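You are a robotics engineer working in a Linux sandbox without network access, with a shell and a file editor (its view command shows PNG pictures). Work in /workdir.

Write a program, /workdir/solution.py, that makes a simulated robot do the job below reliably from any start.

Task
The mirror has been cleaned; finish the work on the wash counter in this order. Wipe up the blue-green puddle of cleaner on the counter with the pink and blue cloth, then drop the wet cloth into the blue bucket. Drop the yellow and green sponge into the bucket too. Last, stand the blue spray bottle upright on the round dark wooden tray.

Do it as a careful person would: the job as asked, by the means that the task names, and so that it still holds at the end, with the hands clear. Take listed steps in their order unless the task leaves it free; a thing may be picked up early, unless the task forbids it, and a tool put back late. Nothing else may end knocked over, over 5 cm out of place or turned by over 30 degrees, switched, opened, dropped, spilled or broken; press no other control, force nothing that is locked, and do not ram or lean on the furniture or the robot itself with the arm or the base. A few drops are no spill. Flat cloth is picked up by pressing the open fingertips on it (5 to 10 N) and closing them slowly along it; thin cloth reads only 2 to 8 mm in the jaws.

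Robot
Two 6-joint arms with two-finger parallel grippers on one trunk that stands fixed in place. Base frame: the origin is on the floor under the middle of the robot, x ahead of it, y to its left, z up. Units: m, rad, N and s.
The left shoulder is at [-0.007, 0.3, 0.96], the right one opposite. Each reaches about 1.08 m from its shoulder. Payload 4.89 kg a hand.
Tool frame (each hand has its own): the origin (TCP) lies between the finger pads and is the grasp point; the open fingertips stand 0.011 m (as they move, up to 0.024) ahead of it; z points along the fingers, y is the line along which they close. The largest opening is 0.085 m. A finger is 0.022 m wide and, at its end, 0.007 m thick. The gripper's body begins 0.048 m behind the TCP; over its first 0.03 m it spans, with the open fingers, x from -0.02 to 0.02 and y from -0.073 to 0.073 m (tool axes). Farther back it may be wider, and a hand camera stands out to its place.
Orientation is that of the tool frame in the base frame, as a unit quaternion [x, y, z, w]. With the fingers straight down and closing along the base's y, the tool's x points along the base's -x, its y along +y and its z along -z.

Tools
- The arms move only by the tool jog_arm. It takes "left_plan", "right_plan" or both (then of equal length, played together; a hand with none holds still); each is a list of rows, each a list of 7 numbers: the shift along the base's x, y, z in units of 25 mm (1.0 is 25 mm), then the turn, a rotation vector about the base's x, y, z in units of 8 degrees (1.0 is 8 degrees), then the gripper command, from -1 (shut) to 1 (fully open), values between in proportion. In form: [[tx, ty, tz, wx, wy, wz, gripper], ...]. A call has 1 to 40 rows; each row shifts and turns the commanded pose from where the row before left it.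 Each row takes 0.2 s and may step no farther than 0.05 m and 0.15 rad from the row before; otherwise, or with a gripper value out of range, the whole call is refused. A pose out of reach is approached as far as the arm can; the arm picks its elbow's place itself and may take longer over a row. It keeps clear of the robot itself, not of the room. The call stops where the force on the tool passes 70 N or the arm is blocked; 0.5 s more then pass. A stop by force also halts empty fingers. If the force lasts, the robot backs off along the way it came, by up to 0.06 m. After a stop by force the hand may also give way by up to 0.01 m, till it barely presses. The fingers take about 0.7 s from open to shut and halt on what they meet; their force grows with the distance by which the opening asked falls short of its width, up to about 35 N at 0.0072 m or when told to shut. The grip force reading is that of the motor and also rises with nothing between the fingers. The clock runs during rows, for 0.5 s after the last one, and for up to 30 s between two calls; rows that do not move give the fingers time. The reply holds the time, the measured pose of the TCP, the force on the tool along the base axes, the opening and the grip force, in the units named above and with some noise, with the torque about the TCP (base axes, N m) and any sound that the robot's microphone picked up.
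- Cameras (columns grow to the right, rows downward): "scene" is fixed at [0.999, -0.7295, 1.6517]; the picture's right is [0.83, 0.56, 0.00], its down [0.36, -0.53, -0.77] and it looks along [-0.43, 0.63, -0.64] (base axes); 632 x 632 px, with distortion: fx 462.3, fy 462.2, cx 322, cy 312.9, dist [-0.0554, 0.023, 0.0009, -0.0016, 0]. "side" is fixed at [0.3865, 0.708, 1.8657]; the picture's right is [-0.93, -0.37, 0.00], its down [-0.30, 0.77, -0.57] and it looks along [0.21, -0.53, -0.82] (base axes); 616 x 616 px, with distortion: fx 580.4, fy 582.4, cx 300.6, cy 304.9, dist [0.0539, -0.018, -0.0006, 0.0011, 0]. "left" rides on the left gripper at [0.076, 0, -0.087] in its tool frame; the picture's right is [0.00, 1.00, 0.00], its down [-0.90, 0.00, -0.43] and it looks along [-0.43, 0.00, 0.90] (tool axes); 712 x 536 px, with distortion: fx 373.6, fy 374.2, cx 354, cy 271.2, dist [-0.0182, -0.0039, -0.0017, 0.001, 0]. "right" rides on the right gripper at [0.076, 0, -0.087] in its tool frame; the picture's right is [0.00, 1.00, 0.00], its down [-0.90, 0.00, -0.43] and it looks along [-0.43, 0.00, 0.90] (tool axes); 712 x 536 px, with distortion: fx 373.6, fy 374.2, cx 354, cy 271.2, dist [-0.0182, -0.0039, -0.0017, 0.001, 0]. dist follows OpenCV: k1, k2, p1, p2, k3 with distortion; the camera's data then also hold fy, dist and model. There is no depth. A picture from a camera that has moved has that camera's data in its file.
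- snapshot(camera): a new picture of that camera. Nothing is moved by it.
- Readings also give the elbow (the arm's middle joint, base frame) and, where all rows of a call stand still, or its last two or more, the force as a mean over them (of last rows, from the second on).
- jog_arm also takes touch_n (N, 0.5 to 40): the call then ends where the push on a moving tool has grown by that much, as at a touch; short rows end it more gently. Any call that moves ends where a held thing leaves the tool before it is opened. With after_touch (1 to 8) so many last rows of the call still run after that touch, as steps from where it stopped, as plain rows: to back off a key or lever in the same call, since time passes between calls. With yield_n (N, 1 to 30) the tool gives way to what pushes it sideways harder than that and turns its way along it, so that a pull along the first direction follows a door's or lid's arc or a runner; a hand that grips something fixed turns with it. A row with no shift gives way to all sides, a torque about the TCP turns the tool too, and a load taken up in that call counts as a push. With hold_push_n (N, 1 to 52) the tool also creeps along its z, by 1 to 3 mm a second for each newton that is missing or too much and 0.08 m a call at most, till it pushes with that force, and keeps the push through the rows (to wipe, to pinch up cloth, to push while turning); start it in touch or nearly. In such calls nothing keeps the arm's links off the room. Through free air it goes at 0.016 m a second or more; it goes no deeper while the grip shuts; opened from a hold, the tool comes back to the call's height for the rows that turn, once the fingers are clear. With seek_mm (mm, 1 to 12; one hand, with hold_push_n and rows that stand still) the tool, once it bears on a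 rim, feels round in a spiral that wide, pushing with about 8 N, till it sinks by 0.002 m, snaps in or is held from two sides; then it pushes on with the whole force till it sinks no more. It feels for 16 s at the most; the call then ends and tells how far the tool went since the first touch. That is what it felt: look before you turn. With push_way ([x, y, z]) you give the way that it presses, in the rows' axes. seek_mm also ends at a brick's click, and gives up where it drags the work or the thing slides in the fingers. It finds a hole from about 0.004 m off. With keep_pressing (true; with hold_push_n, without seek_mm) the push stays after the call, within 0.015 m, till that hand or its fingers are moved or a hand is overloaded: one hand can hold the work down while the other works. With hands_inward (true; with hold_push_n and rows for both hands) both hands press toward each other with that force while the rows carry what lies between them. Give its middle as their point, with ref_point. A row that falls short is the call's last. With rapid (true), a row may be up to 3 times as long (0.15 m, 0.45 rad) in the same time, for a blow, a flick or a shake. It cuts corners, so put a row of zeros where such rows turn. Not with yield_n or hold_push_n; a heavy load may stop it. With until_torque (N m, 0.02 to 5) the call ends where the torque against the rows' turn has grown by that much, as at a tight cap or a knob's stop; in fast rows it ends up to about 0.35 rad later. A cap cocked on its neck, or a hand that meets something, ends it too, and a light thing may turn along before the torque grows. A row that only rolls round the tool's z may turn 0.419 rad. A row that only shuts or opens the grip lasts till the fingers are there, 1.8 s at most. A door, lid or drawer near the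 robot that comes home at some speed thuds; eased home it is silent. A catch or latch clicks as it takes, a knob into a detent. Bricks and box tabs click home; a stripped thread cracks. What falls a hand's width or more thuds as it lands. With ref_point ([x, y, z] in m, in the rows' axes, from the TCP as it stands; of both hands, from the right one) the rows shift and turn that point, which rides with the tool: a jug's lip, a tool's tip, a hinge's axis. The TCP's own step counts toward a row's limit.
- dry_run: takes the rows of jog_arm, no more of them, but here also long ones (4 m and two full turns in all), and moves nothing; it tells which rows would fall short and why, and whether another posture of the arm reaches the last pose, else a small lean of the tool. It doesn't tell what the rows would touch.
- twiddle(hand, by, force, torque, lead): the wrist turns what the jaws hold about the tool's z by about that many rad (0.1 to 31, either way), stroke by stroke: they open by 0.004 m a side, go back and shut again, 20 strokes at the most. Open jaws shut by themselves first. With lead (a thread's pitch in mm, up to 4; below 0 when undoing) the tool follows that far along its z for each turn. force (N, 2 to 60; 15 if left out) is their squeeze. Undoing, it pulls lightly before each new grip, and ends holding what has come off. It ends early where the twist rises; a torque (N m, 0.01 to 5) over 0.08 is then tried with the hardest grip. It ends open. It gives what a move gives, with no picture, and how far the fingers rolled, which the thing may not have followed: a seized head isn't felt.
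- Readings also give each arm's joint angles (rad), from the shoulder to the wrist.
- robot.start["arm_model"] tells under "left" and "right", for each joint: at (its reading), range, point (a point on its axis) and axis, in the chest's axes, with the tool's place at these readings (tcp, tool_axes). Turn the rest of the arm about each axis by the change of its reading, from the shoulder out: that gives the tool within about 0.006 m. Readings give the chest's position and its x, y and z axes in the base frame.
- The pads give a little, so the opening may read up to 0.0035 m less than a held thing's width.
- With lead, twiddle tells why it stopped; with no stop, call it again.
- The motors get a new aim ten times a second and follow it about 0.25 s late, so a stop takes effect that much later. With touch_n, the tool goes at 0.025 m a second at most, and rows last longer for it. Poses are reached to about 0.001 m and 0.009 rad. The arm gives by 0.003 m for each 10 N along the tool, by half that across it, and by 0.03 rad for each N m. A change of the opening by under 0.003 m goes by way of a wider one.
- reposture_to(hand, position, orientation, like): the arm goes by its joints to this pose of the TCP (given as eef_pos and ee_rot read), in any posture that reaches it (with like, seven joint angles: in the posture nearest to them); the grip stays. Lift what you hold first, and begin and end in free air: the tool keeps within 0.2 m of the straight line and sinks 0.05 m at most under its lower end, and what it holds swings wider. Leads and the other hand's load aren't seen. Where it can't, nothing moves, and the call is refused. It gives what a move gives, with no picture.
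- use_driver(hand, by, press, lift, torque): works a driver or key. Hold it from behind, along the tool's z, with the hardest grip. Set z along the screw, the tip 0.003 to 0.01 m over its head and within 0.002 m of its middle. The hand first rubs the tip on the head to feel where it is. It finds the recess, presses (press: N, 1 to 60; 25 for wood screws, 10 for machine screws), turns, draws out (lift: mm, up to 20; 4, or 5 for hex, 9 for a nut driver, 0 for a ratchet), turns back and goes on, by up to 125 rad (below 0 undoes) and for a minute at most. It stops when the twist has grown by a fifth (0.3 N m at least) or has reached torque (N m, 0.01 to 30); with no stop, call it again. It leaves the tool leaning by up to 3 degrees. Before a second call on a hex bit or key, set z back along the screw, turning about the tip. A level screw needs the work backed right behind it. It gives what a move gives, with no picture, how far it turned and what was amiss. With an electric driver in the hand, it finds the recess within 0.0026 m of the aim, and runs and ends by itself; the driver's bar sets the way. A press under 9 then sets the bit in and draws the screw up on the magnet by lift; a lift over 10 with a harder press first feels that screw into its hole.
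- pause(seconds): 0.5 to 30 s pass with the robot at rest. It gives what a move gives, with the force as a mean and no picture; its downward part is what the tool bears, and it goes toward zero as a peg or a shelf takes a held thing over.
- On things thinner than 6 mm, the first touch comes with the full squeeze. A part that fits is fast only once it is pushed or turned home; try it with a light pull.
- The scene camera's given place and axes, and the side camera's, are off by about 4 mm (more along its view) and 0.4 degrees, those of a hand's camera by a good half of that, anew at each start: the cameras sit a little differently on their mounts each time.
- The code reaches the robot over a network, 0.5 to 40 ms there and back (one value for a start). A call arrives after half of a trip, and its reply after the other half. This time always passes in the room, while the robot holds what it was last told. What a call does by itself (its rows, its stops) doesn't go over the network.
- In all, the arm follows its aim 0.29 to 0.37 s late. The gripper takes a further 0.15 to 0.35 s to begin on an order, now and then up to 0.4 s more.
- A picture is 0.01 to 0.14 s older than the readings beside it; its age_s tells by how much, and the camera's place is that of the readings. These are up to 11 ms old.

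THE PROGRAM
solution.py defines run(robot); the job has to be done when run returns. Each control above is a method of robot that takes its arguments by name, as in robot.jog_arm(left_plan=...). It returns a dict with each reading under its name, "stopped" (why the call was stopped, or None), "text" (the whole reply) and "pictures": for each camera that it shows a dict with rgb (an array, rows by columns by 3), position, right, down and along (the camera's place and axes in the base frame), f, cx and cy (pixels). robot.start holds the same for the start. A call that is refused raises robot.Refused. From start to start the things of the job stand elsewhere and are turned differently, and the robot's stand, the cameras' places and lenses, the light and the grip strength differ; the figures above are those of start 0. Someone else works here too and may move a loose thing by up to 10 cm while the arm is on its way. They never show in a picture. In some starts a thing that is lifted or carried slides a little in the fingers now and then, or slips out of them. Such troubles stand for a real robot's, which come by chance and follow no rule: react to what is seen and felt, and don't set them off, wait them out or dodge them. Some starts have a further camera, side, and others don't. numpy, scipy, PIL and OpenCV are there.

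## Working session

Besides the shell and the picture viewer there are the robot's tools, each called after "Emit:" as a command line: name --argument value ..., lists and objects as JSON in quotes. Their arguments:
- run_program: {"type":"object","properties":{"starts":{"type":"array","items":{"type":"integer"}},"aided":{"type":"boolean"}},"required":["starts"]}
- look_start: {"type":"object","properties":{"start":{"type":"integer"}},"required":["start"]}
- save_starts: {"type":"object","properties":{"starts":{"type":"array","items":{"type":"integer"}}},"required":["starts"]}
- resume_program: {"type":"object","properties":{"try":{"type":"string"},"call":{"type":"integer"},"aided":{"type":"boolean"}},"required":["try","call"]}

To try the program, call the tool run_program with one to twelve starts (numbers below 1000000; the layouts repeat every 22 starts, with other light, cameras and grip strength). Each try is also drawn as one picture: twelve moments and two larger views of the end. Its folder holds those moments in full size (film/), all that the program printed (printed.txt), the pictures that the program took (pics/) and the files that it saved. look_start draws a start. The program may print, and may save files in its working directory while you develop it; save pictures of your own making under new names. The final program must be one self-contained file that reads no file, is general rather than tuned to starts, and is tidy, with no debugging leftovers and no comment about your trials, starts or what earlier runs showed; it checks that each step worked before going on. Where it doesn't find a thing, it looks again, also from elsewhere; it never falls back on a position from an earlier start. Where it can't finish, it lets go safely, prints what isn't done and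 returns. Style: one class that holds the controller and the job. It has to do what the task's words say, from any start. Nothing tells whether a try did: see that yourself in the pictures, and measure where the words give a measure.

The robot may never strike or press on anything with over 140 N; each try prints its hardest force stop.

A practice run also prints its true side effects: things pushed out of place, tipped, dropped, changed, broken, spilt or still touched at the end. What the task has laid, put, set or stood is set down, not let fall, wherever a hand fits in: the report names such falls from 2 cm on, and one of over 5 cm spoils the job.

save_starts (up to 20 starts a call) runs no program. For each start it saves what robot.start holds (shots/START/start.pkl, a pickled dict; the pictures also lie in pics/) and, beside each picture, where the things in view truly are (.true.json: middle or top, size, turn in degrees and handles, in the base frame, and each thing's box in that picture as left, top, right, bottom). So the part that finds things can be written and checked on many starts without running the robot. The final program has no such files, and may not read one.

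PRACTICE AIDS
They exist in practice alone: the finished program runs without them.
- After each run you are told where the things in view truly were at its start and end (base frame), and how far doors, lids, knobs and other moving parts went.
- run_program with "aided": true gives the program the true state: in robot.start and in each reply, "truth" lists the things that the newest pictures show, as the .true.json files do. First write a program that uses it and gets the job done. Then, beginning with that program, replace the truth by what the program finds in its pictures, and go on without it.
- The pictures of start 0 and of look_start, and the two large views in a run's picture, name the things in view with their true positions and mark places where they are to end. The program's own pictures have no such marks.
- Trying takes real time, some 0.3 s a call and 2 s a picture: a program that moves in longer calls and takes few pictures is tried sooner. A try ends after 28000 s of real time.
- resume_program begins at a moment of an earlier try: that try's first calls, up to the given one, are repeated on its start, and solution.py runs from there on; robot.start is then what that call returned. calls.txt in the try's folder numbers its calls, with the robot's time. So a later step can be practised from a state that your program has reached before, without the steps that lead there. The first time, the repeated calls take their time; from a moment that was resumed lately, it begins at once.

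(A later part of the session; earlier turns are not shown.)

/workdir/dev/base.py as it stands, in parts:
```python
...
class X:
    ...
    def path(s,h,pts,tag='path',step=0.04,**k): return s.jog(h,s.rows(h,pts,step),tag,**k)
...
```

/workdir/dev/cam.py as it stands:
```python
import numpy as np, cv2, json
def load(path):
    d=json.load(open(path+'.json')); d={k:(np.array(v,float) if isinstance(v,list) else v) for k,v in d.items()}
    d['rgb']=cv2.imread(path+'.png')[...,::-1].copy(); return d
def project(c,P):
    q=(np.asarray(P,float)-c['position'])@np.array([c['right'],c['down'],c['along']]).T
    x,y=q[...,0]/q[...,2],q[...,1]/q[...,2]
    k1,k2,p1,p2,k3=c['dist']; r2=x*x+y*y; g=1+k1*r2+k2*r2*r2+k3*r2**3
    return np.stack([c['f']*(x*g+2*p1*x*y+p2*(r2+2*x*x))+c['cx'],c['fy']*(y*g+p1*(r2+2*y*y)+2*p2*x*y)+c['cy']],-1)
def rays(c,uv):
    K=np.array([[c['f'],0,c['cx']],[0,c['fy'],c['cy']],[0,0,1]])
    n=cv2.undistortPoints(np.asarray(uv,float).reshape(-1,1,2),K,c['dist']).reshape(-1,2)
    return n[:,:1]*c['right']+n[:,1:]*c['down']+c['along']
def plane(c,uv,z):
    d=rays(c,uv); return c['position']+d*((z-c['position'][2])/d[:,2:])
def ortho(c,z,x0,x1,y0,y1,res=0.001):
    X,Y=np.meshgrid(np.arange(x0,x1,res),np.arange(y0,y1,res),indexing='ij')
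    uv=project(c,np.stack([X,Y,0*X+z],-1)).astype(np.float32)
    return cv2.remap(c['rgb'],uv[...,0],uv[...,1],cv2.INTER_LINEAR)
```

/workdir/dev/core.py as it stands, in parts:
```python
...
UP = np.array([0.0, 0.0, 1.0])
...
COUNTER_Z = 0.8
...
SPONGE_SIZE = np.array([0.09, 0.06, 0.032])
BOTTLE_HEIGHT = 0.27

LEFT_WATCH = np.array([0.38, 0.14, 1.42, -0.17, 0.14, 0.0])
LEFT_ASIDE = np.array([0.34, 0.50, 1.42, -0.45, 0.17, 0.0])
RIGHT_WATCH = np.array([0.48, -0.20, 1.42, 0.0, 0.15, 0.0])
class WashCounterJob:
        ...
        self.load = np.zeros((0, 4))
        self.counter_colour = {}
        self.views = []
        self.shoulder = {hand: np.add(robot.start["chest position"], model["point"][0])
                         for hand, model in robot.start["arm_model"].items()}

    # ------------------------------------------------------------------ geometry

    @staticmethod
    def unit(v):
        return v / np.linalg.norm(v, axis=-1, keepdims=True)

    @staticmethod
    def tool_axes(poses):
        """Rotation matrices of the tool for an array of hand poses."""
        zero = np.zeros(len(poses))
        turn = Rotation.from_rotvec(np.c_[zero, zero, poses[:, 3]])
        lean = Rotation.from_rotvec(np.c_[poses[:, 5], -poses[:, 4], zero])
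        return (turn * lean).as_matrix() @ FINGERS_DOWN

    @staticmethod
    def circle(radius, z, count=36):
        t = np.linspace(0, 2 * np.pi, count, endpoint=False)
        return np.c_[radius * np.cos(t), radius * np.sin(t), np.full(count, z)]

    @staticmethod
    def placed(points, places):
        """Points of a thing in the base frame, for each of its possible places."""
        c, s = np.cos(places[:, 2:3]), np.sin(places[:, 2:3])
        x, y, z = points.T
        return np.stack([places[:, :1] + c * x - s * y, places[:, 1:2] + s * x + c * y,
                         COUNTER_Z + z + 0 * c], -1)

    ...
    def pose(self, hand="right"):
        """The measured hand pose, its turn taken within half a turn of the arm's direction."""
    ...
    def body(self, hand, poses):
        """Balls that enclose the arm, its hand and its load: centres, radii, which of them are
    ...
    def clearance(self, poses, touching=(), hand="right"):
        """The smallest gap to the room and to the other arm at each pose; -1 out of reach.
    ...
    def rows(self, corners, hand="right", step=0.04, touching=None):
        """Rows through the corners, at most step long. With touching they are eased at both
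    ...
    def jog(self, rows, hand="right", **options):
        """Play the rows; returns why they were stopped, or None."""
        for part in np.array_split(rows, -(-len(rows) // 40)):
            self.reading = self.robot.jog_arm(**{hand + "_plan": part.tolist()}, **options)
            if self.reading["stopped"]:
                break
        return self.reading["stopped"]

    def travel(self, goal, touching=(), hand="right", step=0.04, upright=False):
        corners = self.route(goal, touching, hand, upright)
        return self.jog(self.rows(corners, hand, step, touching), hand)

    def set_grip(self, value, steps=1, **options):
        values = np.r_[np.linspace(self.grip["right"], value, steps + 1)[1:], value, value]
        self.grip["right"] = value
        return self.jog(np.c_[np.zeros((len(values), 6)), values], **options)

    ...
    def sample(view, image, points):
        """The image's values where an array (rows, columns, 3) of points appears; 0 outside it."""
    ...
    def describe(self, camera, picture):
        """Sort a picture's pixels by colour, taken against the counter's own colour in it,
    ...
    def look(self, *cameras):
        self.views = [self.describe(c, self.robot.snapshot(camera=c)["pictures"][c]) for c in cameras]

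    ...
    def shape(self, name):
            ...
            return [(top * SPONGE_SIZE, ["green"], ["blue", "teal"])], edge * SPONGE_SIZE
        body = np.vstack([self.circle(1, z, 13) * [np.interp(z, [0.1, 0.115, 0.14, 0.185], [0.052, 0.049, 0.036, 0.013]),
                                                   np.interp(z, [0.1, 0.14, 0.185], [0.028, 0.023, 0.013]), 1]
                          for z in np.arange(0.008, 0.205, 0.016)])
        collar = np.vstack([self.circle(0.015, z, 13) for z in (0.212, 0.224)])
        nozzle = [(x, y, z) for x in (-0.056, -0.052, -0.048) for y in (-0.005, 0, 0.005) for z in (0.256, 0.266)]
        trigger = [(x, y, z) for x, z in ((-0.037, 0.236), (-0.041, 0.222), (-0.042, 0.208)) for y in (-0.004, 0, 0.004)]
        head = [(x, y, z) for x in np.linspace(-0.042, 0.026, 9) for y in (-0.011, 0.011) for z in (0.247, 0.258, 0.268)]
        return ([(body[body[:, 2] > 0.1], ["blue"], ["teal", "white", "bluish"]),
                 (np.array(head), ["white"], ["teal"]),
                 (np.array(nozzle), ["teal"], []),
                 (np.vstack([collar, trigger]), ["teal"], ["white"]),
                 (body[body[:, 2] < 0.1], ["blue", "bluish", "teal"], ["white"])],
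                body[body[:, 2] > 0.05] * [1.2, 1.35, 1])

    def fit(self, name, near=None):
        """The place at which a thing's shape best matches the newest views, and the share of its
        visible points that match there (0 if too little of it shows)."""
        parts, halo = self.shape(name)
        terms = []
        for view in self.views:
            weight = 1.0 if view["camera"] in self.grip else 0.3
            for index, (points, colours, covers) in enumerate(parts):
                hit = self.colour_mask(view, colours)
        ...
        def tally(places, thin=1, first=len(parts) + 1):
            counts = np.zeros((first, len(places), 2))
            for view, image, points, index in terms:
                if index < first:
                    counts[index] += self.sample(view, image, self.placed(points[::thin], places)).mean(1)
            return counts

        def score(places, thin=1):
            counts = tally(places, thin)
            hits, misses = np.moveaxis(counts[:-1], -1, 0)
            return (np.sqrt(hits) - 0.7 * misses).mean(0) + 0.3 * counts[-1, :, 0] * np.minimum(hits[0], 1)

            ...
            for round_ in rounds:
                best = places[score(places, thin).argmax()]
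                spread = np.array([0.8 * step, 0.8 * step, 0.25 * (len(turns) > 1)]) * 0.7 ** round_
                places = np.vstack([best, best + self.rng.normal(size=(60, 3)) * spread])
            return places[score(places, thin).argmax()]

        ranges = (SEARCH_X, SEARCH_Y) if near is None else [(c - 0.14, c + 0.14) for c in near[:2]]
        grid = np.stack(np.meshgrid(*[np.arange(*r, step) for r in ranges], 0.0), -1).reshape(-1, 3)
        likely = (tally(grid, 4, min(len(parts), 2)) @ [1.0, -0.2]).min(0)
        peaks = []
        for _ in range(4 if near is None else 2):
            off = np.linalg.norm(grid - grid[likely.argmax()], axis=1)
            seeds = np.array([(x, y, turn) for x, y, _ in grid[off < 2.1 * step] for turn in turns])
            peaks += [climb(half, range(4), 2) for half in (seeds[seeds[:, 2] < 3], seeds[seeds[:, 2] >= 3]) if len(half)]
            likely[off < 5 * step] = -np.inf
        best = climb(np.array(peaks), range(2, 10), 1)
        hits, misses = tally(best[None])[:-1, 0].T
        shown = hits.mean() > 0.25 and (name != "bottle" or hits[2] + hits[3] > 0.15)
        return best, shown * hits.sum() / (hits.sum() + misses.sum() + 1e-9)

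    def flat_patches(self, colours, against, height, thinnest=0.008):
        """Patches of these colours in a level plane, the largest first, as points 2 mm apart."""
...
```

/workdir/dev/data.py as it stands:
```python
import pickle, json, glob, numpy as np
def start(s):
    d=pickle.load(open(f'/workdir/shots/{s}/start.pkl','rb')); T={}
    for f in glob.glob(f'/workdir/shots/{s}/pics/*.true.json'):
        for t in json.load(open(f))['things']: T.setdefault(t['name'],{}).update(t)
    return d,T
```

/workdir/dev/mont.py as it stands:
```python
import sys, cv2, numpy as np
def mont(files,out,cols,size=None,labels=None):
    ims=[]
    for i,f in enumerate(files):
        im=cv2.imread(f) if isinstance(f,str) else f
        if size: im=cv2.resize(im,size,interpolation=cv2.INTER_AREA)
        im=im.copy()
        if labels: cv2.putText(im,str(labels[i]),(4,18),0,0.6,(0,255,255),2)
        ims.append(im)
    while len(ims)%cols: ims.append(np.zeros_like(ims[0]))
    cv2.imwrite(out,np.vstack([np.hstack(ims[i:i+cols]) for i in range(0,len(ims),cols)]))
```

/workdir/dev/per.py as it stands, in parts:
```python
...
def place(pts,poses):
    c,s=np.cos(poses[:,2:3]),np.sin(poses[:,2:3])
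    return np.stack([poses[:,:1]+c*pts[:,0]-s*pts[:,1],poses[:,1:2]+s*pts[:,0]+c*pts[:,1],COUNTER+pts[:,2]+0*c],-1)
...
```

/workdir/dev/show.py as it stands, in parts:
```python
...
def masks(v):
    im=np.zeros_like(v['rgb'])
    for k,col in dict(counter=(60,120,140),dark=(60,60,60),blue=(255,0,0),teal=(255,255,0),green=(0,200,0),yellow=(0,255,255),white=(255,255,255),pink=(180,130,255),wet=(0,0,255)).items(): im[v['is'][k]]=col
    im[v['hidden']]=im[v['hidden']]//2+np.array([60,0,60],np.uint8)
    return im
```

View /workdir/view/a.png

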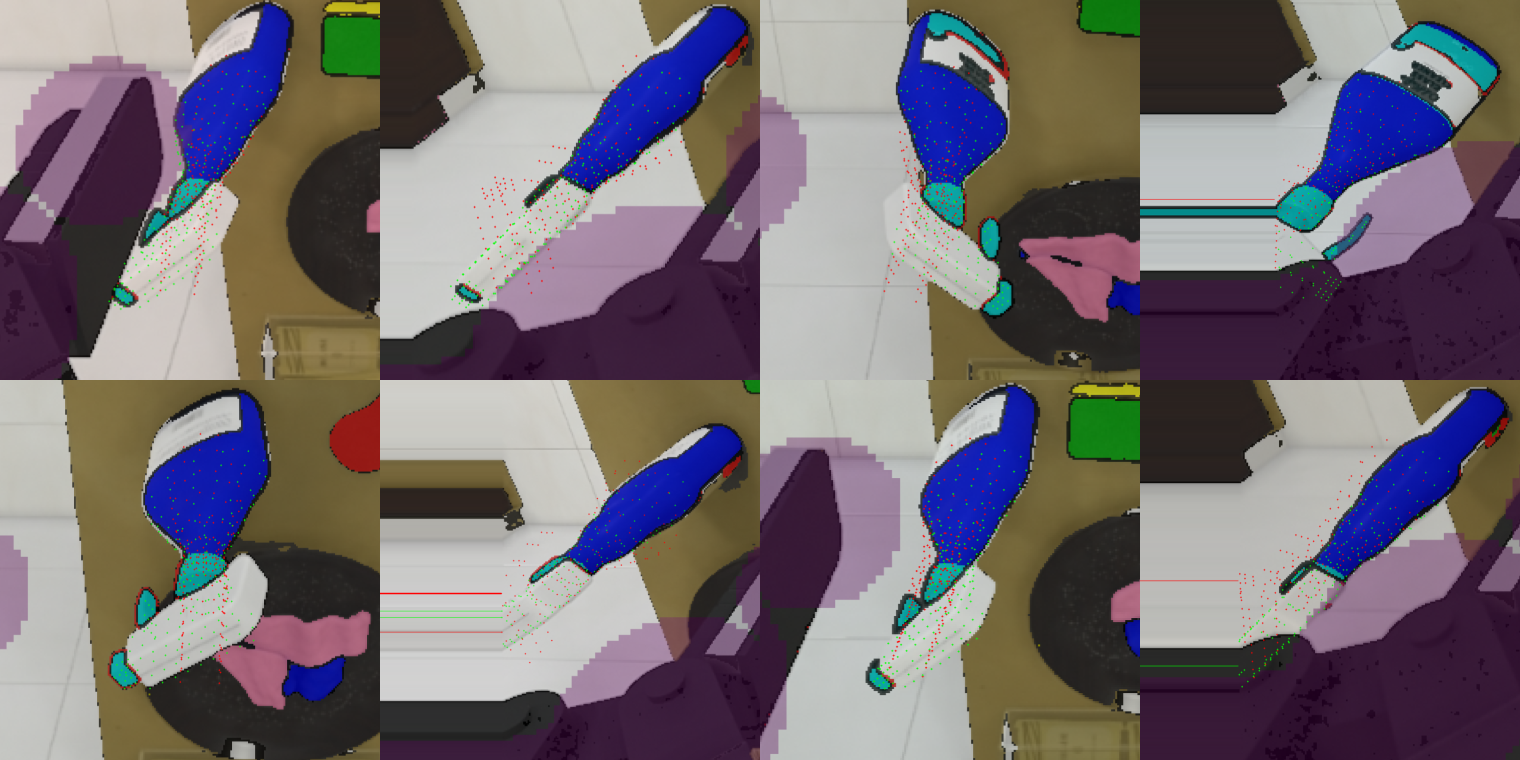

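```bash
cd /workdir; python3 - <<'E'
s=open('dev/core.py').read()
s=s.replace('''[(body[body[:, 2] > 0.1], ["blue"], ["teal", "white", "bluish"]),''','''[(body[body[:, 2] > 0.1], ["blue", "bluish"], ["teal"]),''')
s=s.replace('''(np.vstack([collar, trigger]), ["teal"], ["white"]),''','''(np.vstack([collar, trigger]), ["teal"], []),''')
s=s.replace('''                if index < first:
                    counts[index] += self.sample(view, image, self.placed(points[::thin], places)).mean(1)
''','''                if index < first:
                    found = self.sample(view, image, self.placed(points[::thin], places))
                    if name == "bottle" and index != 1 and first > 2:
                        found[self.behind_head(view, points[::thin], places)] = 0
                    counts[index] += found.mean(1)
''')
s=s.replace('''    def fit(self''','''    @staticmethod
    def behind_head(view, points, places):
        """Which of the bottle's points its own head hides from the camera, at each place."""
        x, y, z = (view["position"] - np.c_[places[:, :2], np.full(len(places), COUNTER_Z)]).T
        c, s = np.cos(places[:, 2]), np.sin(places[:, 2])
        sight = np.c_[c * x + s * y, c * y - s * x, z][:, None] - points + 1e-9
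        low, high = (HEAD_CORNERS[0] - points) / sight, (HEAD_CORNERS[1] - points) / sight
        return np.maximum(np.minimum(low, high).max(-1), 0) < np.maximum(low, high).min(-1)

    def fit(self''')
s=s.replace('''BOTTLE_HEIGHT = 0.27
''','''BOTTLE_HEIGHT = 0.27
HEAD_CORNERS = np.array([[-0.044, -0.0125, 0.24], [0.032, 0.0125, BOTTLE_HEIGHT]])
''')
s=s.replace("likely = (tally(grid, 4, min(len(parts), 2)) @ [1.0, -0.2]).min(0)","likely = (tally(grid, 4, min(len(parts), 2)) @ [1.0, -0.1]).min(0)")
s=s.replace("return (np.sqrt(hits) - 0.7 * misses).mean(0) + 0.3 * counts[-1, :, 0] * np.minimum(hits[0], 1)","""return ((np.sqrt(hits) - 0.7 * misses).mean(0) - 0.3 * misses[0]
                    + 0.3 * counts[-1, :, 0] * np.minimum(hits[0], 1))""")
s=s.replace("shown = hits.mean() > 0.25 and (name != \"bottle\" or hits[2] + hits[3] > 0.15)","shown = hits.mean() > 0.25 and (name != \"bottle\" or hits[2] + hits[3] > 0.15)")
open('dev/core.py','w').write(s)
E
python3 dev/t_per.py right left & (python3 dev/t_per.py right left scene | tail -n +5 > /tmp/o2); wait; echo; cat /tmp/o2
```

```text
 0 | bot   0  -2  -4 0.68 | buc  -3  -5   0 0.99 | tra   1  -3   0 0.76 | spo   2   0   0 0.87 1.7s
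 7 | bot  -3   0   2 0.82 | buc  -2  -1   0 1.00 | tra  -2  -1   0 0.79 | spo   0   1   0 0.90 1.5s
13 | bot   0   0   1 0.77 | buc   0  -5   0 0.99 | tra   0   0   0 0.86 | spo   4   0   0 0.95 1.6s
19 | bot   0  -2   2 0.85 | buc  -5  -4   0 1.00 | tra  -1   0   0 0.86 | spo   0   1   0 0.91 1.4s
16 | bot  -4  -4   1 0.85 | buc  -6 -10   0 0.99 | tra  -4  -3   0 0.74 | spo  -2  -3   0 0.94 1.5s
```

```bash
cd /workdir; cat > dev/job.py <<'E'

    # ------------------------------------------------------------------ choosing postures

    def best_posture(self, make, low, high, cost, touching=(), enough=0.035):
        """Search the numbers between low and high for those whose hand poses, make(numbers),
        keep the arm clear at the least cost. Returns these poses and their smallest gap."""
        low, high = np.array(low, float), np.array(high, float)
        numbers = self.rng.uniform(low, high, (1500, len(low)))
        for round_ in range(5):
            poses = make(numbers)
            gap = self.clearance(poses, touching).min(1)
            order = np.argsort(cost(numbers, poses) - np.minimum(gap, enough))
            best = poses[order[0]], gap[order[0]]
            numbers = np.repeat(numbers[order[:8]], 30, axis=0)
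            numbers[1:] += self.rng.normal(size=numbers[1:].shape) * (high - low) * 0.05 * 0.6 ** round_
            numbers = np.clip(numbers, low, high)
        return best

    def backed_off(self, poses, back, up=0.0):
        """The poses drawn back along the fingers and raised."""
        shift = up * UP - back * self.tool_axes(poses)[:, :, 2]
        return poses + np.c_[shift, 0 * shift]

    def effort(self, poses):
        """A small price on leaning the hand and on turning it far."""
        first = poses[:, 0]
        return 0.025 * (first[:, 4] ** 2 + first[:, 5] ** 2) + 0.002 * abs(first[:, 3] - self.pose()[3])

    def survey(self):
        self.travel(LEFT_WATCH, hand="left")
        self.travel(RIGHT_WATCH)
        self.look("right", "left")
        for name in ("bucket", "tray", "bottle", "sponge"):
            self.place[name], match = self.fit(name)
            print(name, self.place[name], match)
        self.puddle = self.flat_patches(["wet"], ["counter"], 0.0)[0]
        print("puddle", self.puddle.mean(0), len(self.puddle))

    def find_cloth(self, near):
        patches = self.flat_patches(["pink"], ["counter", "dark", "white"], 0.02)
        pink = min((p for p in patches if len(p) > 200), key=lambda p: np.linalg.norm(p.mean(0)[:2] - near[:2]))
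        return pink

    def take_cloth(self):
        middle = self.find_cloth(self.place["tray"]).mean(0)

        def make(numbers):
            pinch = np.c_[np.tile(middle, (len(numbers), 1)), numbers, 0 * numbers[:, 0]]
            return np.stack([self.backed_off(pinch, 0.1, 0.05), self.backed_off(pinch, 0.0, 0.04), pinch], 1)

        poses, gap = self.best_posture(make, (-2.8, -0.95), (3.6, 0.95), lambda n, p: self.effort(p), ("counter", "tray"), 0.03)
        print("cloth", poses[-1], gap)
        self.travel(poses[0])
        self.look("right")
        print("cloth again", self.find_cloth(middle).mean(0))
        self.jog(self.rows(poses[1:2], touching=("counter", "tray")))
        self.jog(self.rows([poses[2] - [0, 0, 0.02, 0, 0, 0]], step=0.005), touch_n=4)
        self.set_grip(-1, 10, hold_push_n=6, push_way=[0, 0, -1])
        self.jog(self.rows([self.pose() + [0, 0, 0.06, 0, 0, 0], poses[0] + [0, 0, 0.02, 0, 0, 0]], step=0.02))
        self.load = np.array([(x, 0, 0.03, 0.03) for x in (-0.05, 0, 0.05)])

    def wipe(self, offsets, press=5):
        middle = self.puddle.mean(0) + [0, 0, 0.03]
        spots = np.vstack([middle + [*offsets[0], 0.09], middle + np.c_[offsets, np.zeros(len(offsets))]])

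        def make(numbers):
            return np.concatenate([np.tile(spots, (len(numbers), 1, 1)), np.repeat(numbers[:, None], len(spots), 1)], 2)

        load, self.load = self.load, self.load[:0]
        poses, gap = self.best_posture(make, (-2.8, -0.95, -0.9), (3.6, 0.95, 0.9), lambda n, p: self.effort(p), ("counter",), 0.03)
        self.load = load
        print("wipe", poses[-1], gap)
        self.travel(poses[0])
        self.jog(self.rows([poses[1] + [0, 0, 0.03, 0, 0, 0]], step=0.02))
        self.jog(self.rows([poses[1] - [0, 0, 0.03, 0, 0, 0]], step=0.005), touch_n=3)
        self.look("left", "scene")
        poses[:, 2] = self.pose()[2]
        self.jog(self.rows(poses[2:], step=0.012), hold_push_n=press, push_way=[0, 0, -1])
        self.look("left", "scene")
        self.jog(self.rows([self.pose() + [0, 0, 0.09, 0, 0, 0]], step=0.02))
E
cat > dev/log.py <<'E'


import time, pickle
np.set_printoptions(precision=3, suppress=True, linewidth=170)
class Logged:
    def __init__(s, r): s.r=r; s.start=r.start; s.Refused=r.Refused; s.n=0
    def __getattr__(s, name):
        def call(**k):
            t=time.time(); st=getattr(s.r,name)(**k); s.n+=1
            if 'truth' in st: s.truth=st['truth']
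            if name!='snapshot' and 'clock' in st:
                h='left' if 'left_plan' in k and 'right_plan' not in k else 'right'
                o={a:b for a,b in k.items() if 'plan' not in a and a!='push_way'}
                ex=[l for l in st['text'].split('\n') if not l.startswith(('left','right','chest','clock','stopped in'))]
                print(f"#{s.n} {h[0]}{len(k.get(h+'_plan',[]))} t={st['clock']} ({time.time()-t:.0f}s) {st[h+'_eef_pos']} F={st[h+'_wrist_force']} T={st[h+'_wrist_torque']} w={st[h+'_gripper_width']} {o or ''} {(st['stopped'] or '')[:110]} {ex or ''}")
            return st
        return call
E
cat > dev/e5.py <<'E'
def run(robot):
    j=WashCounterJob(Logged(robot)); j.survey(); j.take_cloth(); j.look('right','scene','side')
    j.wipe(np.array([(0,0.04),(0,-0.015),(0.025,0),(0,0.025),(-0.025,0),(0,-0.015)]))
    j.travel(np.array([0.7,-0.1,1.25,0,0.3,0])); j.look('right','left','scene')
E
cat dev/core.py dev/job.py dev/log.py dev/e5.py > solution.py
```

```text
(no output)
```

Emit:
run_program --starts '[15,9]'

```text
start 15: the program crashed; ended at 12 s after 6 calls; force stops 0; side effects: none; picture: runs/007_start15/film.png
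truly, at the start (base frame, m): cleaning cloth middle [0.902, -0.184, 0.817]; bucket middle [0.657, 0.372, 0.932], turned -133.0 degrees; sponge middle [0.569, -0.314, 0.816]; glass cleaner spray middle [0.638, -0.201, 0.935], turned -6.0 degrees; round tray top [0.902, -0.19, 0.805], turned 179.0 degrees; glass cleaner spray trigger middle [0.602, -0.197, 1.025], turned to -0.0 degrees (shut 0.0, open 20.0)
truly, at the end (base frame, m): cleaning cloth middle [0.902, -0.184, 0.817]; bucket middle [0.657, 0.372, 0.932], turned -133.0 degrees; sponge middle [0.569, -0.314, 0.816]; glass cleaner spray middle [0.638, -0.201, 0.935], turned -6.0 degrees; round tray top [0.902, -0.19, 0.805], turned 179.0 degrees; round tray middle [0.902, -0.19, 0.815], turned 179.0 degrees; glass cleaner spray trigger middle [0.602, -0.197, 1.025], turned to -0.0 degrees (shut 0.0, open 20.0); shower cap sachet middle [1.156, -0.144, 0.808]; amenity box lid middle [1.188, -0.21, 0.859], turned to -0.0 degrees (shut 0.0, open 100.0); cotton buds sachet middle [1.159, -0.28, 0.808]; amenity box middle [1.195, -0.21, 0.828], turned -90.0 degrees; dental kit sachet middle [1.217, -0.216, 0.81]; comb sachet middle [1.232, -0.238, 0.807]; shoe mitt sachet middle [1.257, -0.15, 0.81]; cotton pads sachet middle [1.264, -0.279, 0.809]
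truly, parts that move: glass cleaner spray trigger turns from 0 (shut) to 20 (open) degrees: -0 at the start, -0 to -0 on the way, -0 at the end; amenity box lid turns from 0 (shut) to 100 (open) degrees: -0 at the start, -0 to -0 on the way, -0 at the end
#1 l9 t=2.7 (3s) [0.3793, 0.1401, 1.4184] F=[-0.7, 0.0, 0.7] T=[-0.01, 0.04, 0.01] w=0.085   
#2 r9 t=5.3 (3s) [0.4809, -0.2003, 1.4199] F=[0.1, -0.5, 0.4] T=[-0.03, -0.05, 0.01] w=0.0854   
bucket [0.648 0.37  0.   ] 0.9920032933431217
tray [ 0.895 -0.189  0.   ] 0.7225661290819382
bottle [ 0.634 -0.2   -0.1  ] 0.7874357912600817
sponge [ 0.563 -0.31   2.19 ] 0.9276998150635094
puddle [ 0.677 -0.097  0.8  ] 1795
cloth [ 0.889 -0.173  0.82  -0.003  0.004 -0.   ] 0.03710228139042687
#5 r19 t=12.4 (8s) [0.888, -0.1731, 0.9696] F=[-0.2, -0.1, 0.6] T=[-0.02, -0.01, 0.03] w=0.0854   
Traceback (most recent call last):
  File "solution.py", line 534, in run
    j=WashCounterJob(Logged(robot)); j.survey(); j.take_cloth(); j.look('right','scene','side')
                                                 ~~~~~~~~~~~~^^
  File "solution.py", line 490, in take_cloth
    print("cloth again", self.find_cloth(middle).mean(0))
                         ~~~~~~~~~~~~~~~^^^^^^^^
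  File "solution.py", line 476, in find_cloth
    pink = min((p for p in patches if len(p) > 200), key=lambda p: np.linalg.norm(p.mean(0)[:2] - near[:2]))
ValueError: min() iterable argument is empty

start 9: the program ran to its end; ended at 46 s after 26 calls; force stops 0; side effects: cloth is still touched; picture: runs/007_start9/film.png
truly, at the start (base frame, m): cleaning cloth middle [0.88, -0.11, 0.817]; bucket middle [0.593, 0.341, 0.932], turned -95.0 degrees; sponge middle [0.644, -0.171, 0.816]; glass cleaner spray middle [0.656, -0.296, 0.935], turned 131.0 degrees; round tray top [0.88, -0.116, 0.805], turned 179.0 degrees; bucket handle middle [0.461, 0.352, 1.038], turned to 93.0 degrees (shut 93.0, open -93.0)
truly, at the end (base frame, m): cleaning cloth middle [0.716, -0.099, 1.208]; bucket middle [0.593, 0.341, 0.932], turned -95.0 degrees; sponge middle [0.644, -0.171, 0.816]; glass cleaner spray middle [0.656, -0.296, 0.935], turned 131.0 degrees; round tray top [0.88, -0.116, 0.805], turned 179.0 degrees; glass cleaner spray trigger middle [0.68, -0.324, 1.025], turned to -0.0 degrees (shut 0.0, open 20.0); bucket handle middle [0.461, 0.352, 1.038], turned to 93.0 degrees (shut 93.0, open -93.0)
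truly, parts that move: bucket handle turns from 93 (shut) to -93 (open) degrees: 93 at the start, 93 to 93 on the way, 93 at the end; amenity box lid turns from 0 (shut) to 100 (open) degrees: -0 at the start, -0 to -0 on the way, -0 at the end; glass cleaner spray trigger turns from 0 (shut) to 20 (open) degrees: -0 at the start, -0 to -0 on the way, -0 at the end; basin stopper slides from 0 (shut) to 13 (open) mm: 13 at the start, 13 to 13 on the way, 13 at the end; towel ring turns from 0 (shut) to 100 (open) degrees: 0 at the start, 0 to 0 on the way, 0 at the end
#1 l8 t=2.3 (3s) [0.3804, 0.1396, 1.4192] F=[-0.2, -0.6, 0.5] T=[0.03, -0.02, 0.01] w=0.0851   
#2 r9 t=4.7 (3s) [0.4784, -0.2007, 1.4183] F=[-0.1, 0.4, 0.2] T=[0.0, -0.01, -0.01] w=0.0853   
bucket [0.591 0.337 0.   ] 0.9946076079502589
tray [ 0.877 -0.117  0.   ] 0.7708443570389221
bottle [ 0.651 -0.291  2.309] 0.750154502387853
sponge [ 0.642 -0.169  1.502] 0.8908517255356374
puddle [ 0.631 -0.047  0.8  ] 1824
cloth [ 0.871 -0.1    0.82   1.985 -0.786  0.   ] 0.01520396168478217
#5 r33 t=14.7 (12s) [0.8443, -0.0337, 0.9417] F=[-0.2, -0.2, -0.4] T=[-0.01, -0.02, 0.02] w=0.0853   
cloth again [ 0.896 -0.078  0.82 ]
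#7 r6 t=16.7 (3s) [0.872, -0.1004, 0.8616] F=[-1.1, -0.5, 0.1] T=[0.04, 0.04, 0.0] w=0.0853   
#8 r13 t=19.1 (13s) [0.8713, -0.1006, 0.8263] F=[-0.5, 0.1, 2.4] T=[-0.04, 0.14, -0.06] w=0.0853 {'touch_n': 4} stopped in row 10 (right hand): the force on the tool changed by as much as was asked; the commanded pose now  
#9 r12 t=24.8 (75s) [0.8707, -0.1008, 0.8353] F=[-0.6, -1.1, 7.0] T=[-0.1, 0.0, -0.04] w=0.0094 {'hold_push_n': 6}  
#10 r8 t=27.1 (36s) [0.8425, -0.0346, 0.9586] F=[0.0, 0.0, -0.1] T=[0.0, -0.02, -0.03] w=0.0094   
wipe [ 0.631 -0.062  0.83   1.985 -0.253 -0.039] 0.0302767127396718
#14 r12 t=30.9 (35s) [0.6316, -0.0074, 0.9194] F=[0.0, -0.1, -0.2] T=[-0.01, -0.02, -0.07] w=0.0094   
#15 r3 t=32.2 (15s) [0.6313, -0.0059, 0.8602] F=[0.2, -0.5, 0.1] T=[-0.04, -0.01, -0.03] w=0.0094   
#16 r13 t=34.0 (26s) [0.6307, -0.0081, 0.84] F=[-0.4, 0.9, 1.0] T=[-0.01, 0.05, -0.06] w=0.0094 {'touch_n': 3} stopped in row 7 (right hand): the force on the tool changed by as much as was asked; the commanded pose now l 
#19 r16 t=38.1 (65s) [0.6305, -0.0616, 0.8321] F=[-1.9, -0.1, 5.5] T=[0.03, 0.09, -0.07] w=0.0094 {'hold_push_n': 5}  
#22 r5 t=40.0 (25s) [0.6316, -0.0627, 0.9203] F=[0.5, 0.8, -0.2] T=[0.0, 0.0, -0.05] w=0.0094   
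#23 r25 t=45.6 (78s) [0.7006, -0.1004, 1.2514] F=[-0.6, 0.0, -0.2] T=[-0.03, -0.04, 0.17] w=0.0091
```

```bash
cd /workdir; ls runs dev; python3 -c "
import sys,glob; sys.path.insert(0,'dev')
from mont import *
f=sorted(glob.glob('runs/007_start15/pics/*.png'))[-1:]+sorted(glob.glob('runs/007_start9/pics/*.png'))[6:]
print(f)
mont(f,'view/a.png',4,(480,380),[x.split('/')[-1] for x in f])
"
```

```text
dev:
base.py
cam.py
core.py
data.py
dbg_fit.py
e1.py
e2.py
e3.py
e4.py
e5.py
job.py
kin.py
log.py
mont.py
per.py
show.py
summ.py
t_col.py
t_kin.py
t_per.py
t_tight.py
t_tight2.py
worlds.pkl

runs:
003_start0
004_start0
005_start5
006_start0
006_start13
006_start19
006_start7
007_start15
007_start9
['runs/007_start15/pics/008_right.png', 'runs/007_start9/pics/007_right.png', 'runs/007_start9/pics/013_right.png', 'runs/007_start9/pics/014_scene.png', 'runs/007_start9/pics/015_side.png', 'runs/007_start9/pics/020_left.png', 'runs/007_start9/pics/021_scene.png', 'runs/007_start9/pics/023_left.png', 'runs/007_start9/pics/024_scene.png', 'runs/007_start9/pics/028_right.png', 'runs/007_start9/pics/029_left.png', 'runs/007_start9/pics/030_scene.png']
```

View /workdir/view/a.png

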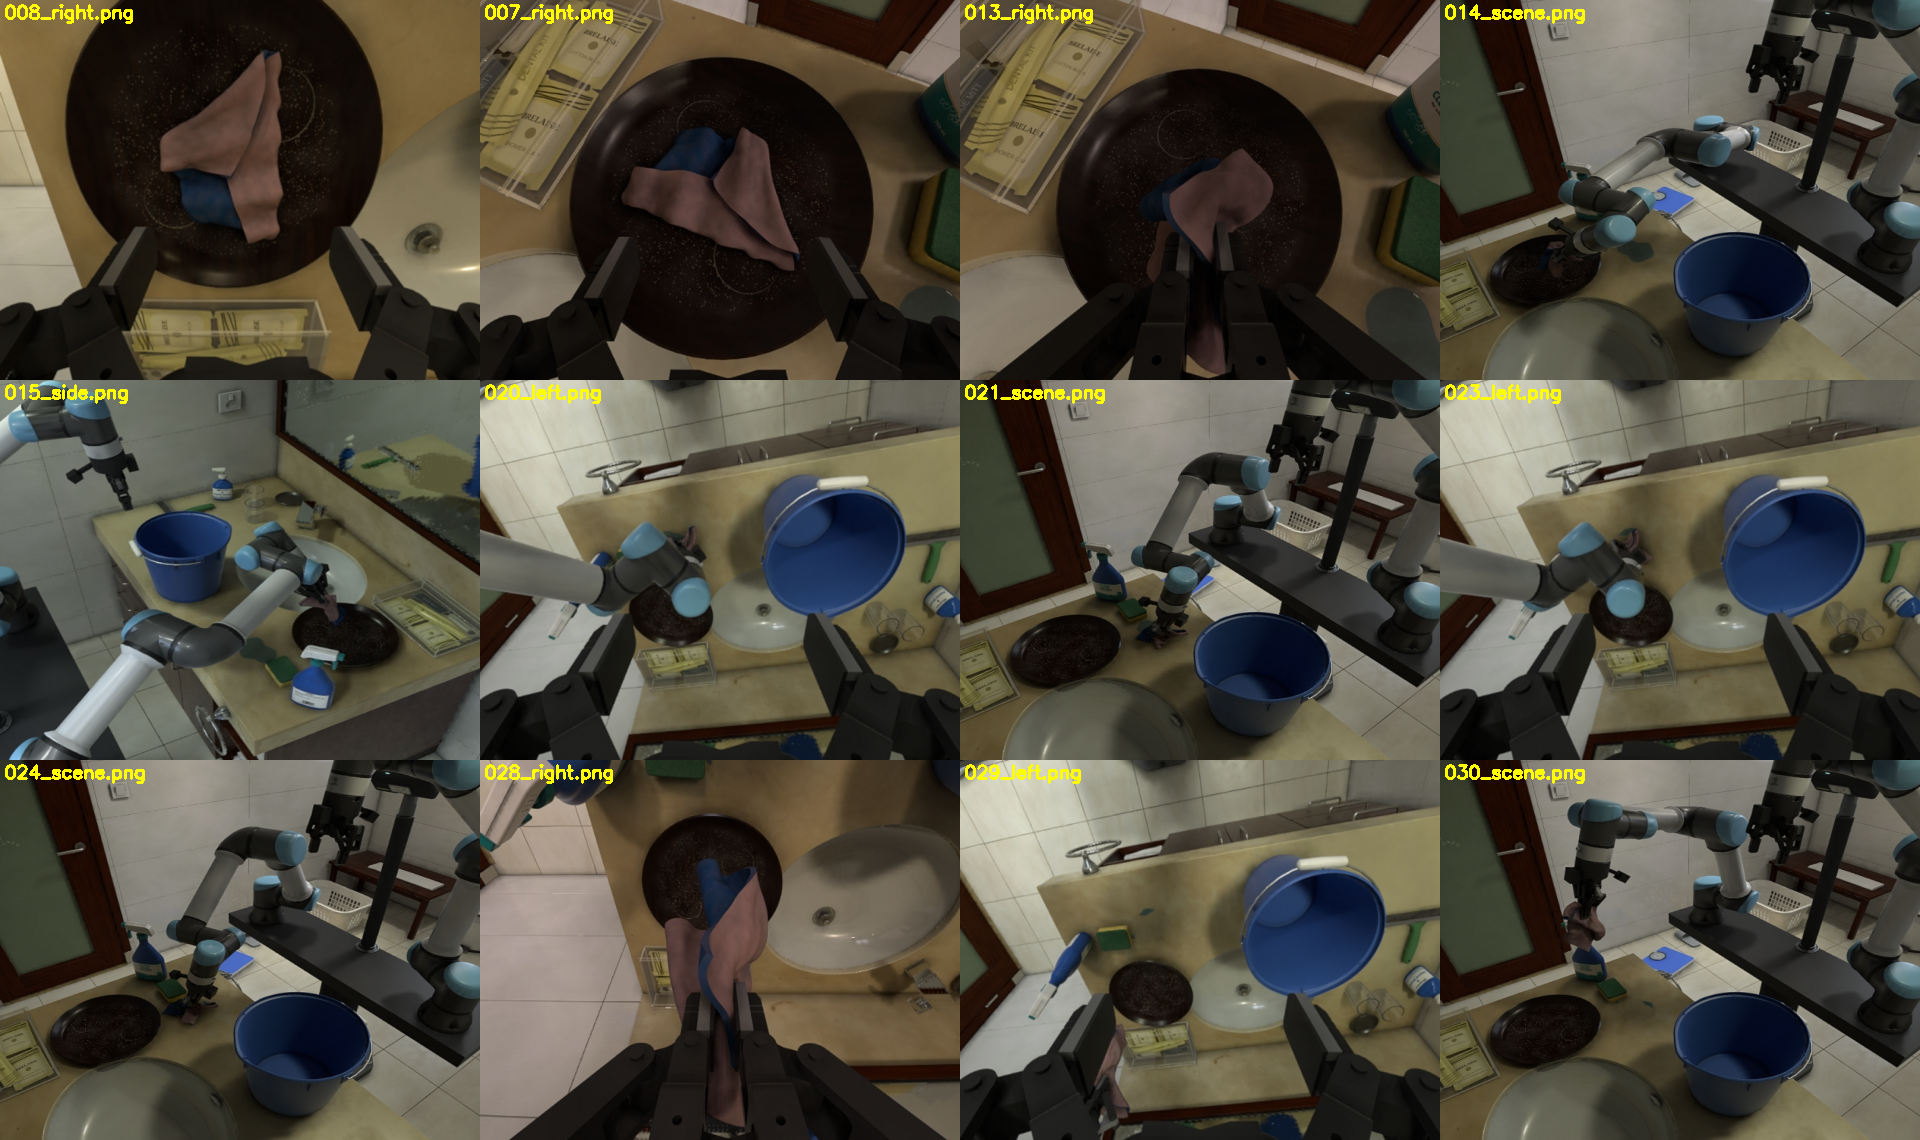

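```bash
cd /workdir; cat > dev/replay.py <<'E'
import sys,types,json,glob,pickle; sys.path.insert(0,'/workdir/dev')
import numpy as np, cv2
from scipy.spatial.transform import Rotation
from cam import load
from data import start
def job_for(cls,paths):
    """a job whose views are these saved pictures (the hand's pose is taken from its camera)"""
    d,_=start(0); j=cls(types.SimpleNamespace(start=d)); j.reading=dict(d); j.reading['left_eef_pos']=[0.3,0.6,1.5]; j.reading['right_eef_pos']=[0.2,-0.6,1.5]
    pics=[(p.split('_')[-1],load(p)) for p in paths]
    for cam,c in pics:
        if cam in('left','right'):
            C=np.array([[0,1,0],[-0.9018,0,-0.432],[-0.432,0,0.9018]]).T
            R=Rotation.from_matrix(np.array([c['right'],c['down'],c['along']]).T@C.T)
            j.reading[cam+'_ee_rot']=R.as_quat(); j.reading[cam+'_eef_pos']=c['position']-R.apply([0.076,0,-0.087])
    j.views=[j.describe(cam,c) for cam,c in pics]
    return j
E
python3 - <<'E'
import sys; sys.path.insert(0,'dev')
from replay import *; from core import *; from show import *; from mont import mont
np.set_printoptions(precision=2,suppress=True)
ims=[]
for p,pts in (('runs/007_start15/pics/008_right',[(330,200),(390,250),(400,130),(310,280),(180,200),(480,200)]),('runs/007_start9/pics/007_right',[(400,270),(290,280),(420,340),(310,220),(200,350),(520,250)]),('runs/003_start0/pics/011_right',[(340,150),(400,220),(380,300),(290,260),(100,150),(550,250)])):
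    j=job_for(WashCounterJob,[p]); v=j.views[0]; ims.append(masks(v))
    L=np.log(cv2.GaussianBlur(v['rgb'].astype(np.float32),(0,0),2)+4); col=np.dstack([L[...,0]-L[...,1],L[...,2]-L[...,1],L[...,1]])-j.counter_colour['right']
    print(j.counter_colour['right'],[col[y,x] for x,y in pts])
mont(ims,'view/a.png',3,(480,361))
E
```

```text
[ 0.19 -0.34  4.61] [array([ 0.12,  0.16, -0.26], dtype=float32), array([ 0.11,  0.19, -0.17], dtype=float32), array([ 0.17,  0.12, -0.58], dtype=float32), array([-0.65,  0.66, -0.8 ], dtype=float32), array([ 0.17, -0.07, -1.58], dtype=float32), array([ 0.16, -0.04, -1.59], dtype=float32)]
[ 0.21 -0.39  4.4 ] [array([ 0.13,  0.34, -0.19], dtype=float32), array([ 0.14,  0.27, -0.47], dtype=float32), array([ 0.28,  0.37, -1.6 ], dtype=float32), array([-0.52,  0.73, -0.92], dtype=float32), array([-0.1 ,  0.3 , -0.31], dtype=float32), array([ 0.14,  0.15, -1.48], dtype=float32)]
[ 0.14 -0.23  4.57] [array([ 0.1 ,  0.14, -0.22], dtype=float32), array([ 0.13,  0.12, -0.37], dtype=float32), array([ 0.13,  0.09, -0.55], dtype=float32), array([-0.41,  0.56, -0.73], dtype=float32), array([ 0.23, -0.09, -2.06], dtype=float32), array([ 0.25, -0.08, -1.96], dtype=float32)]
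```

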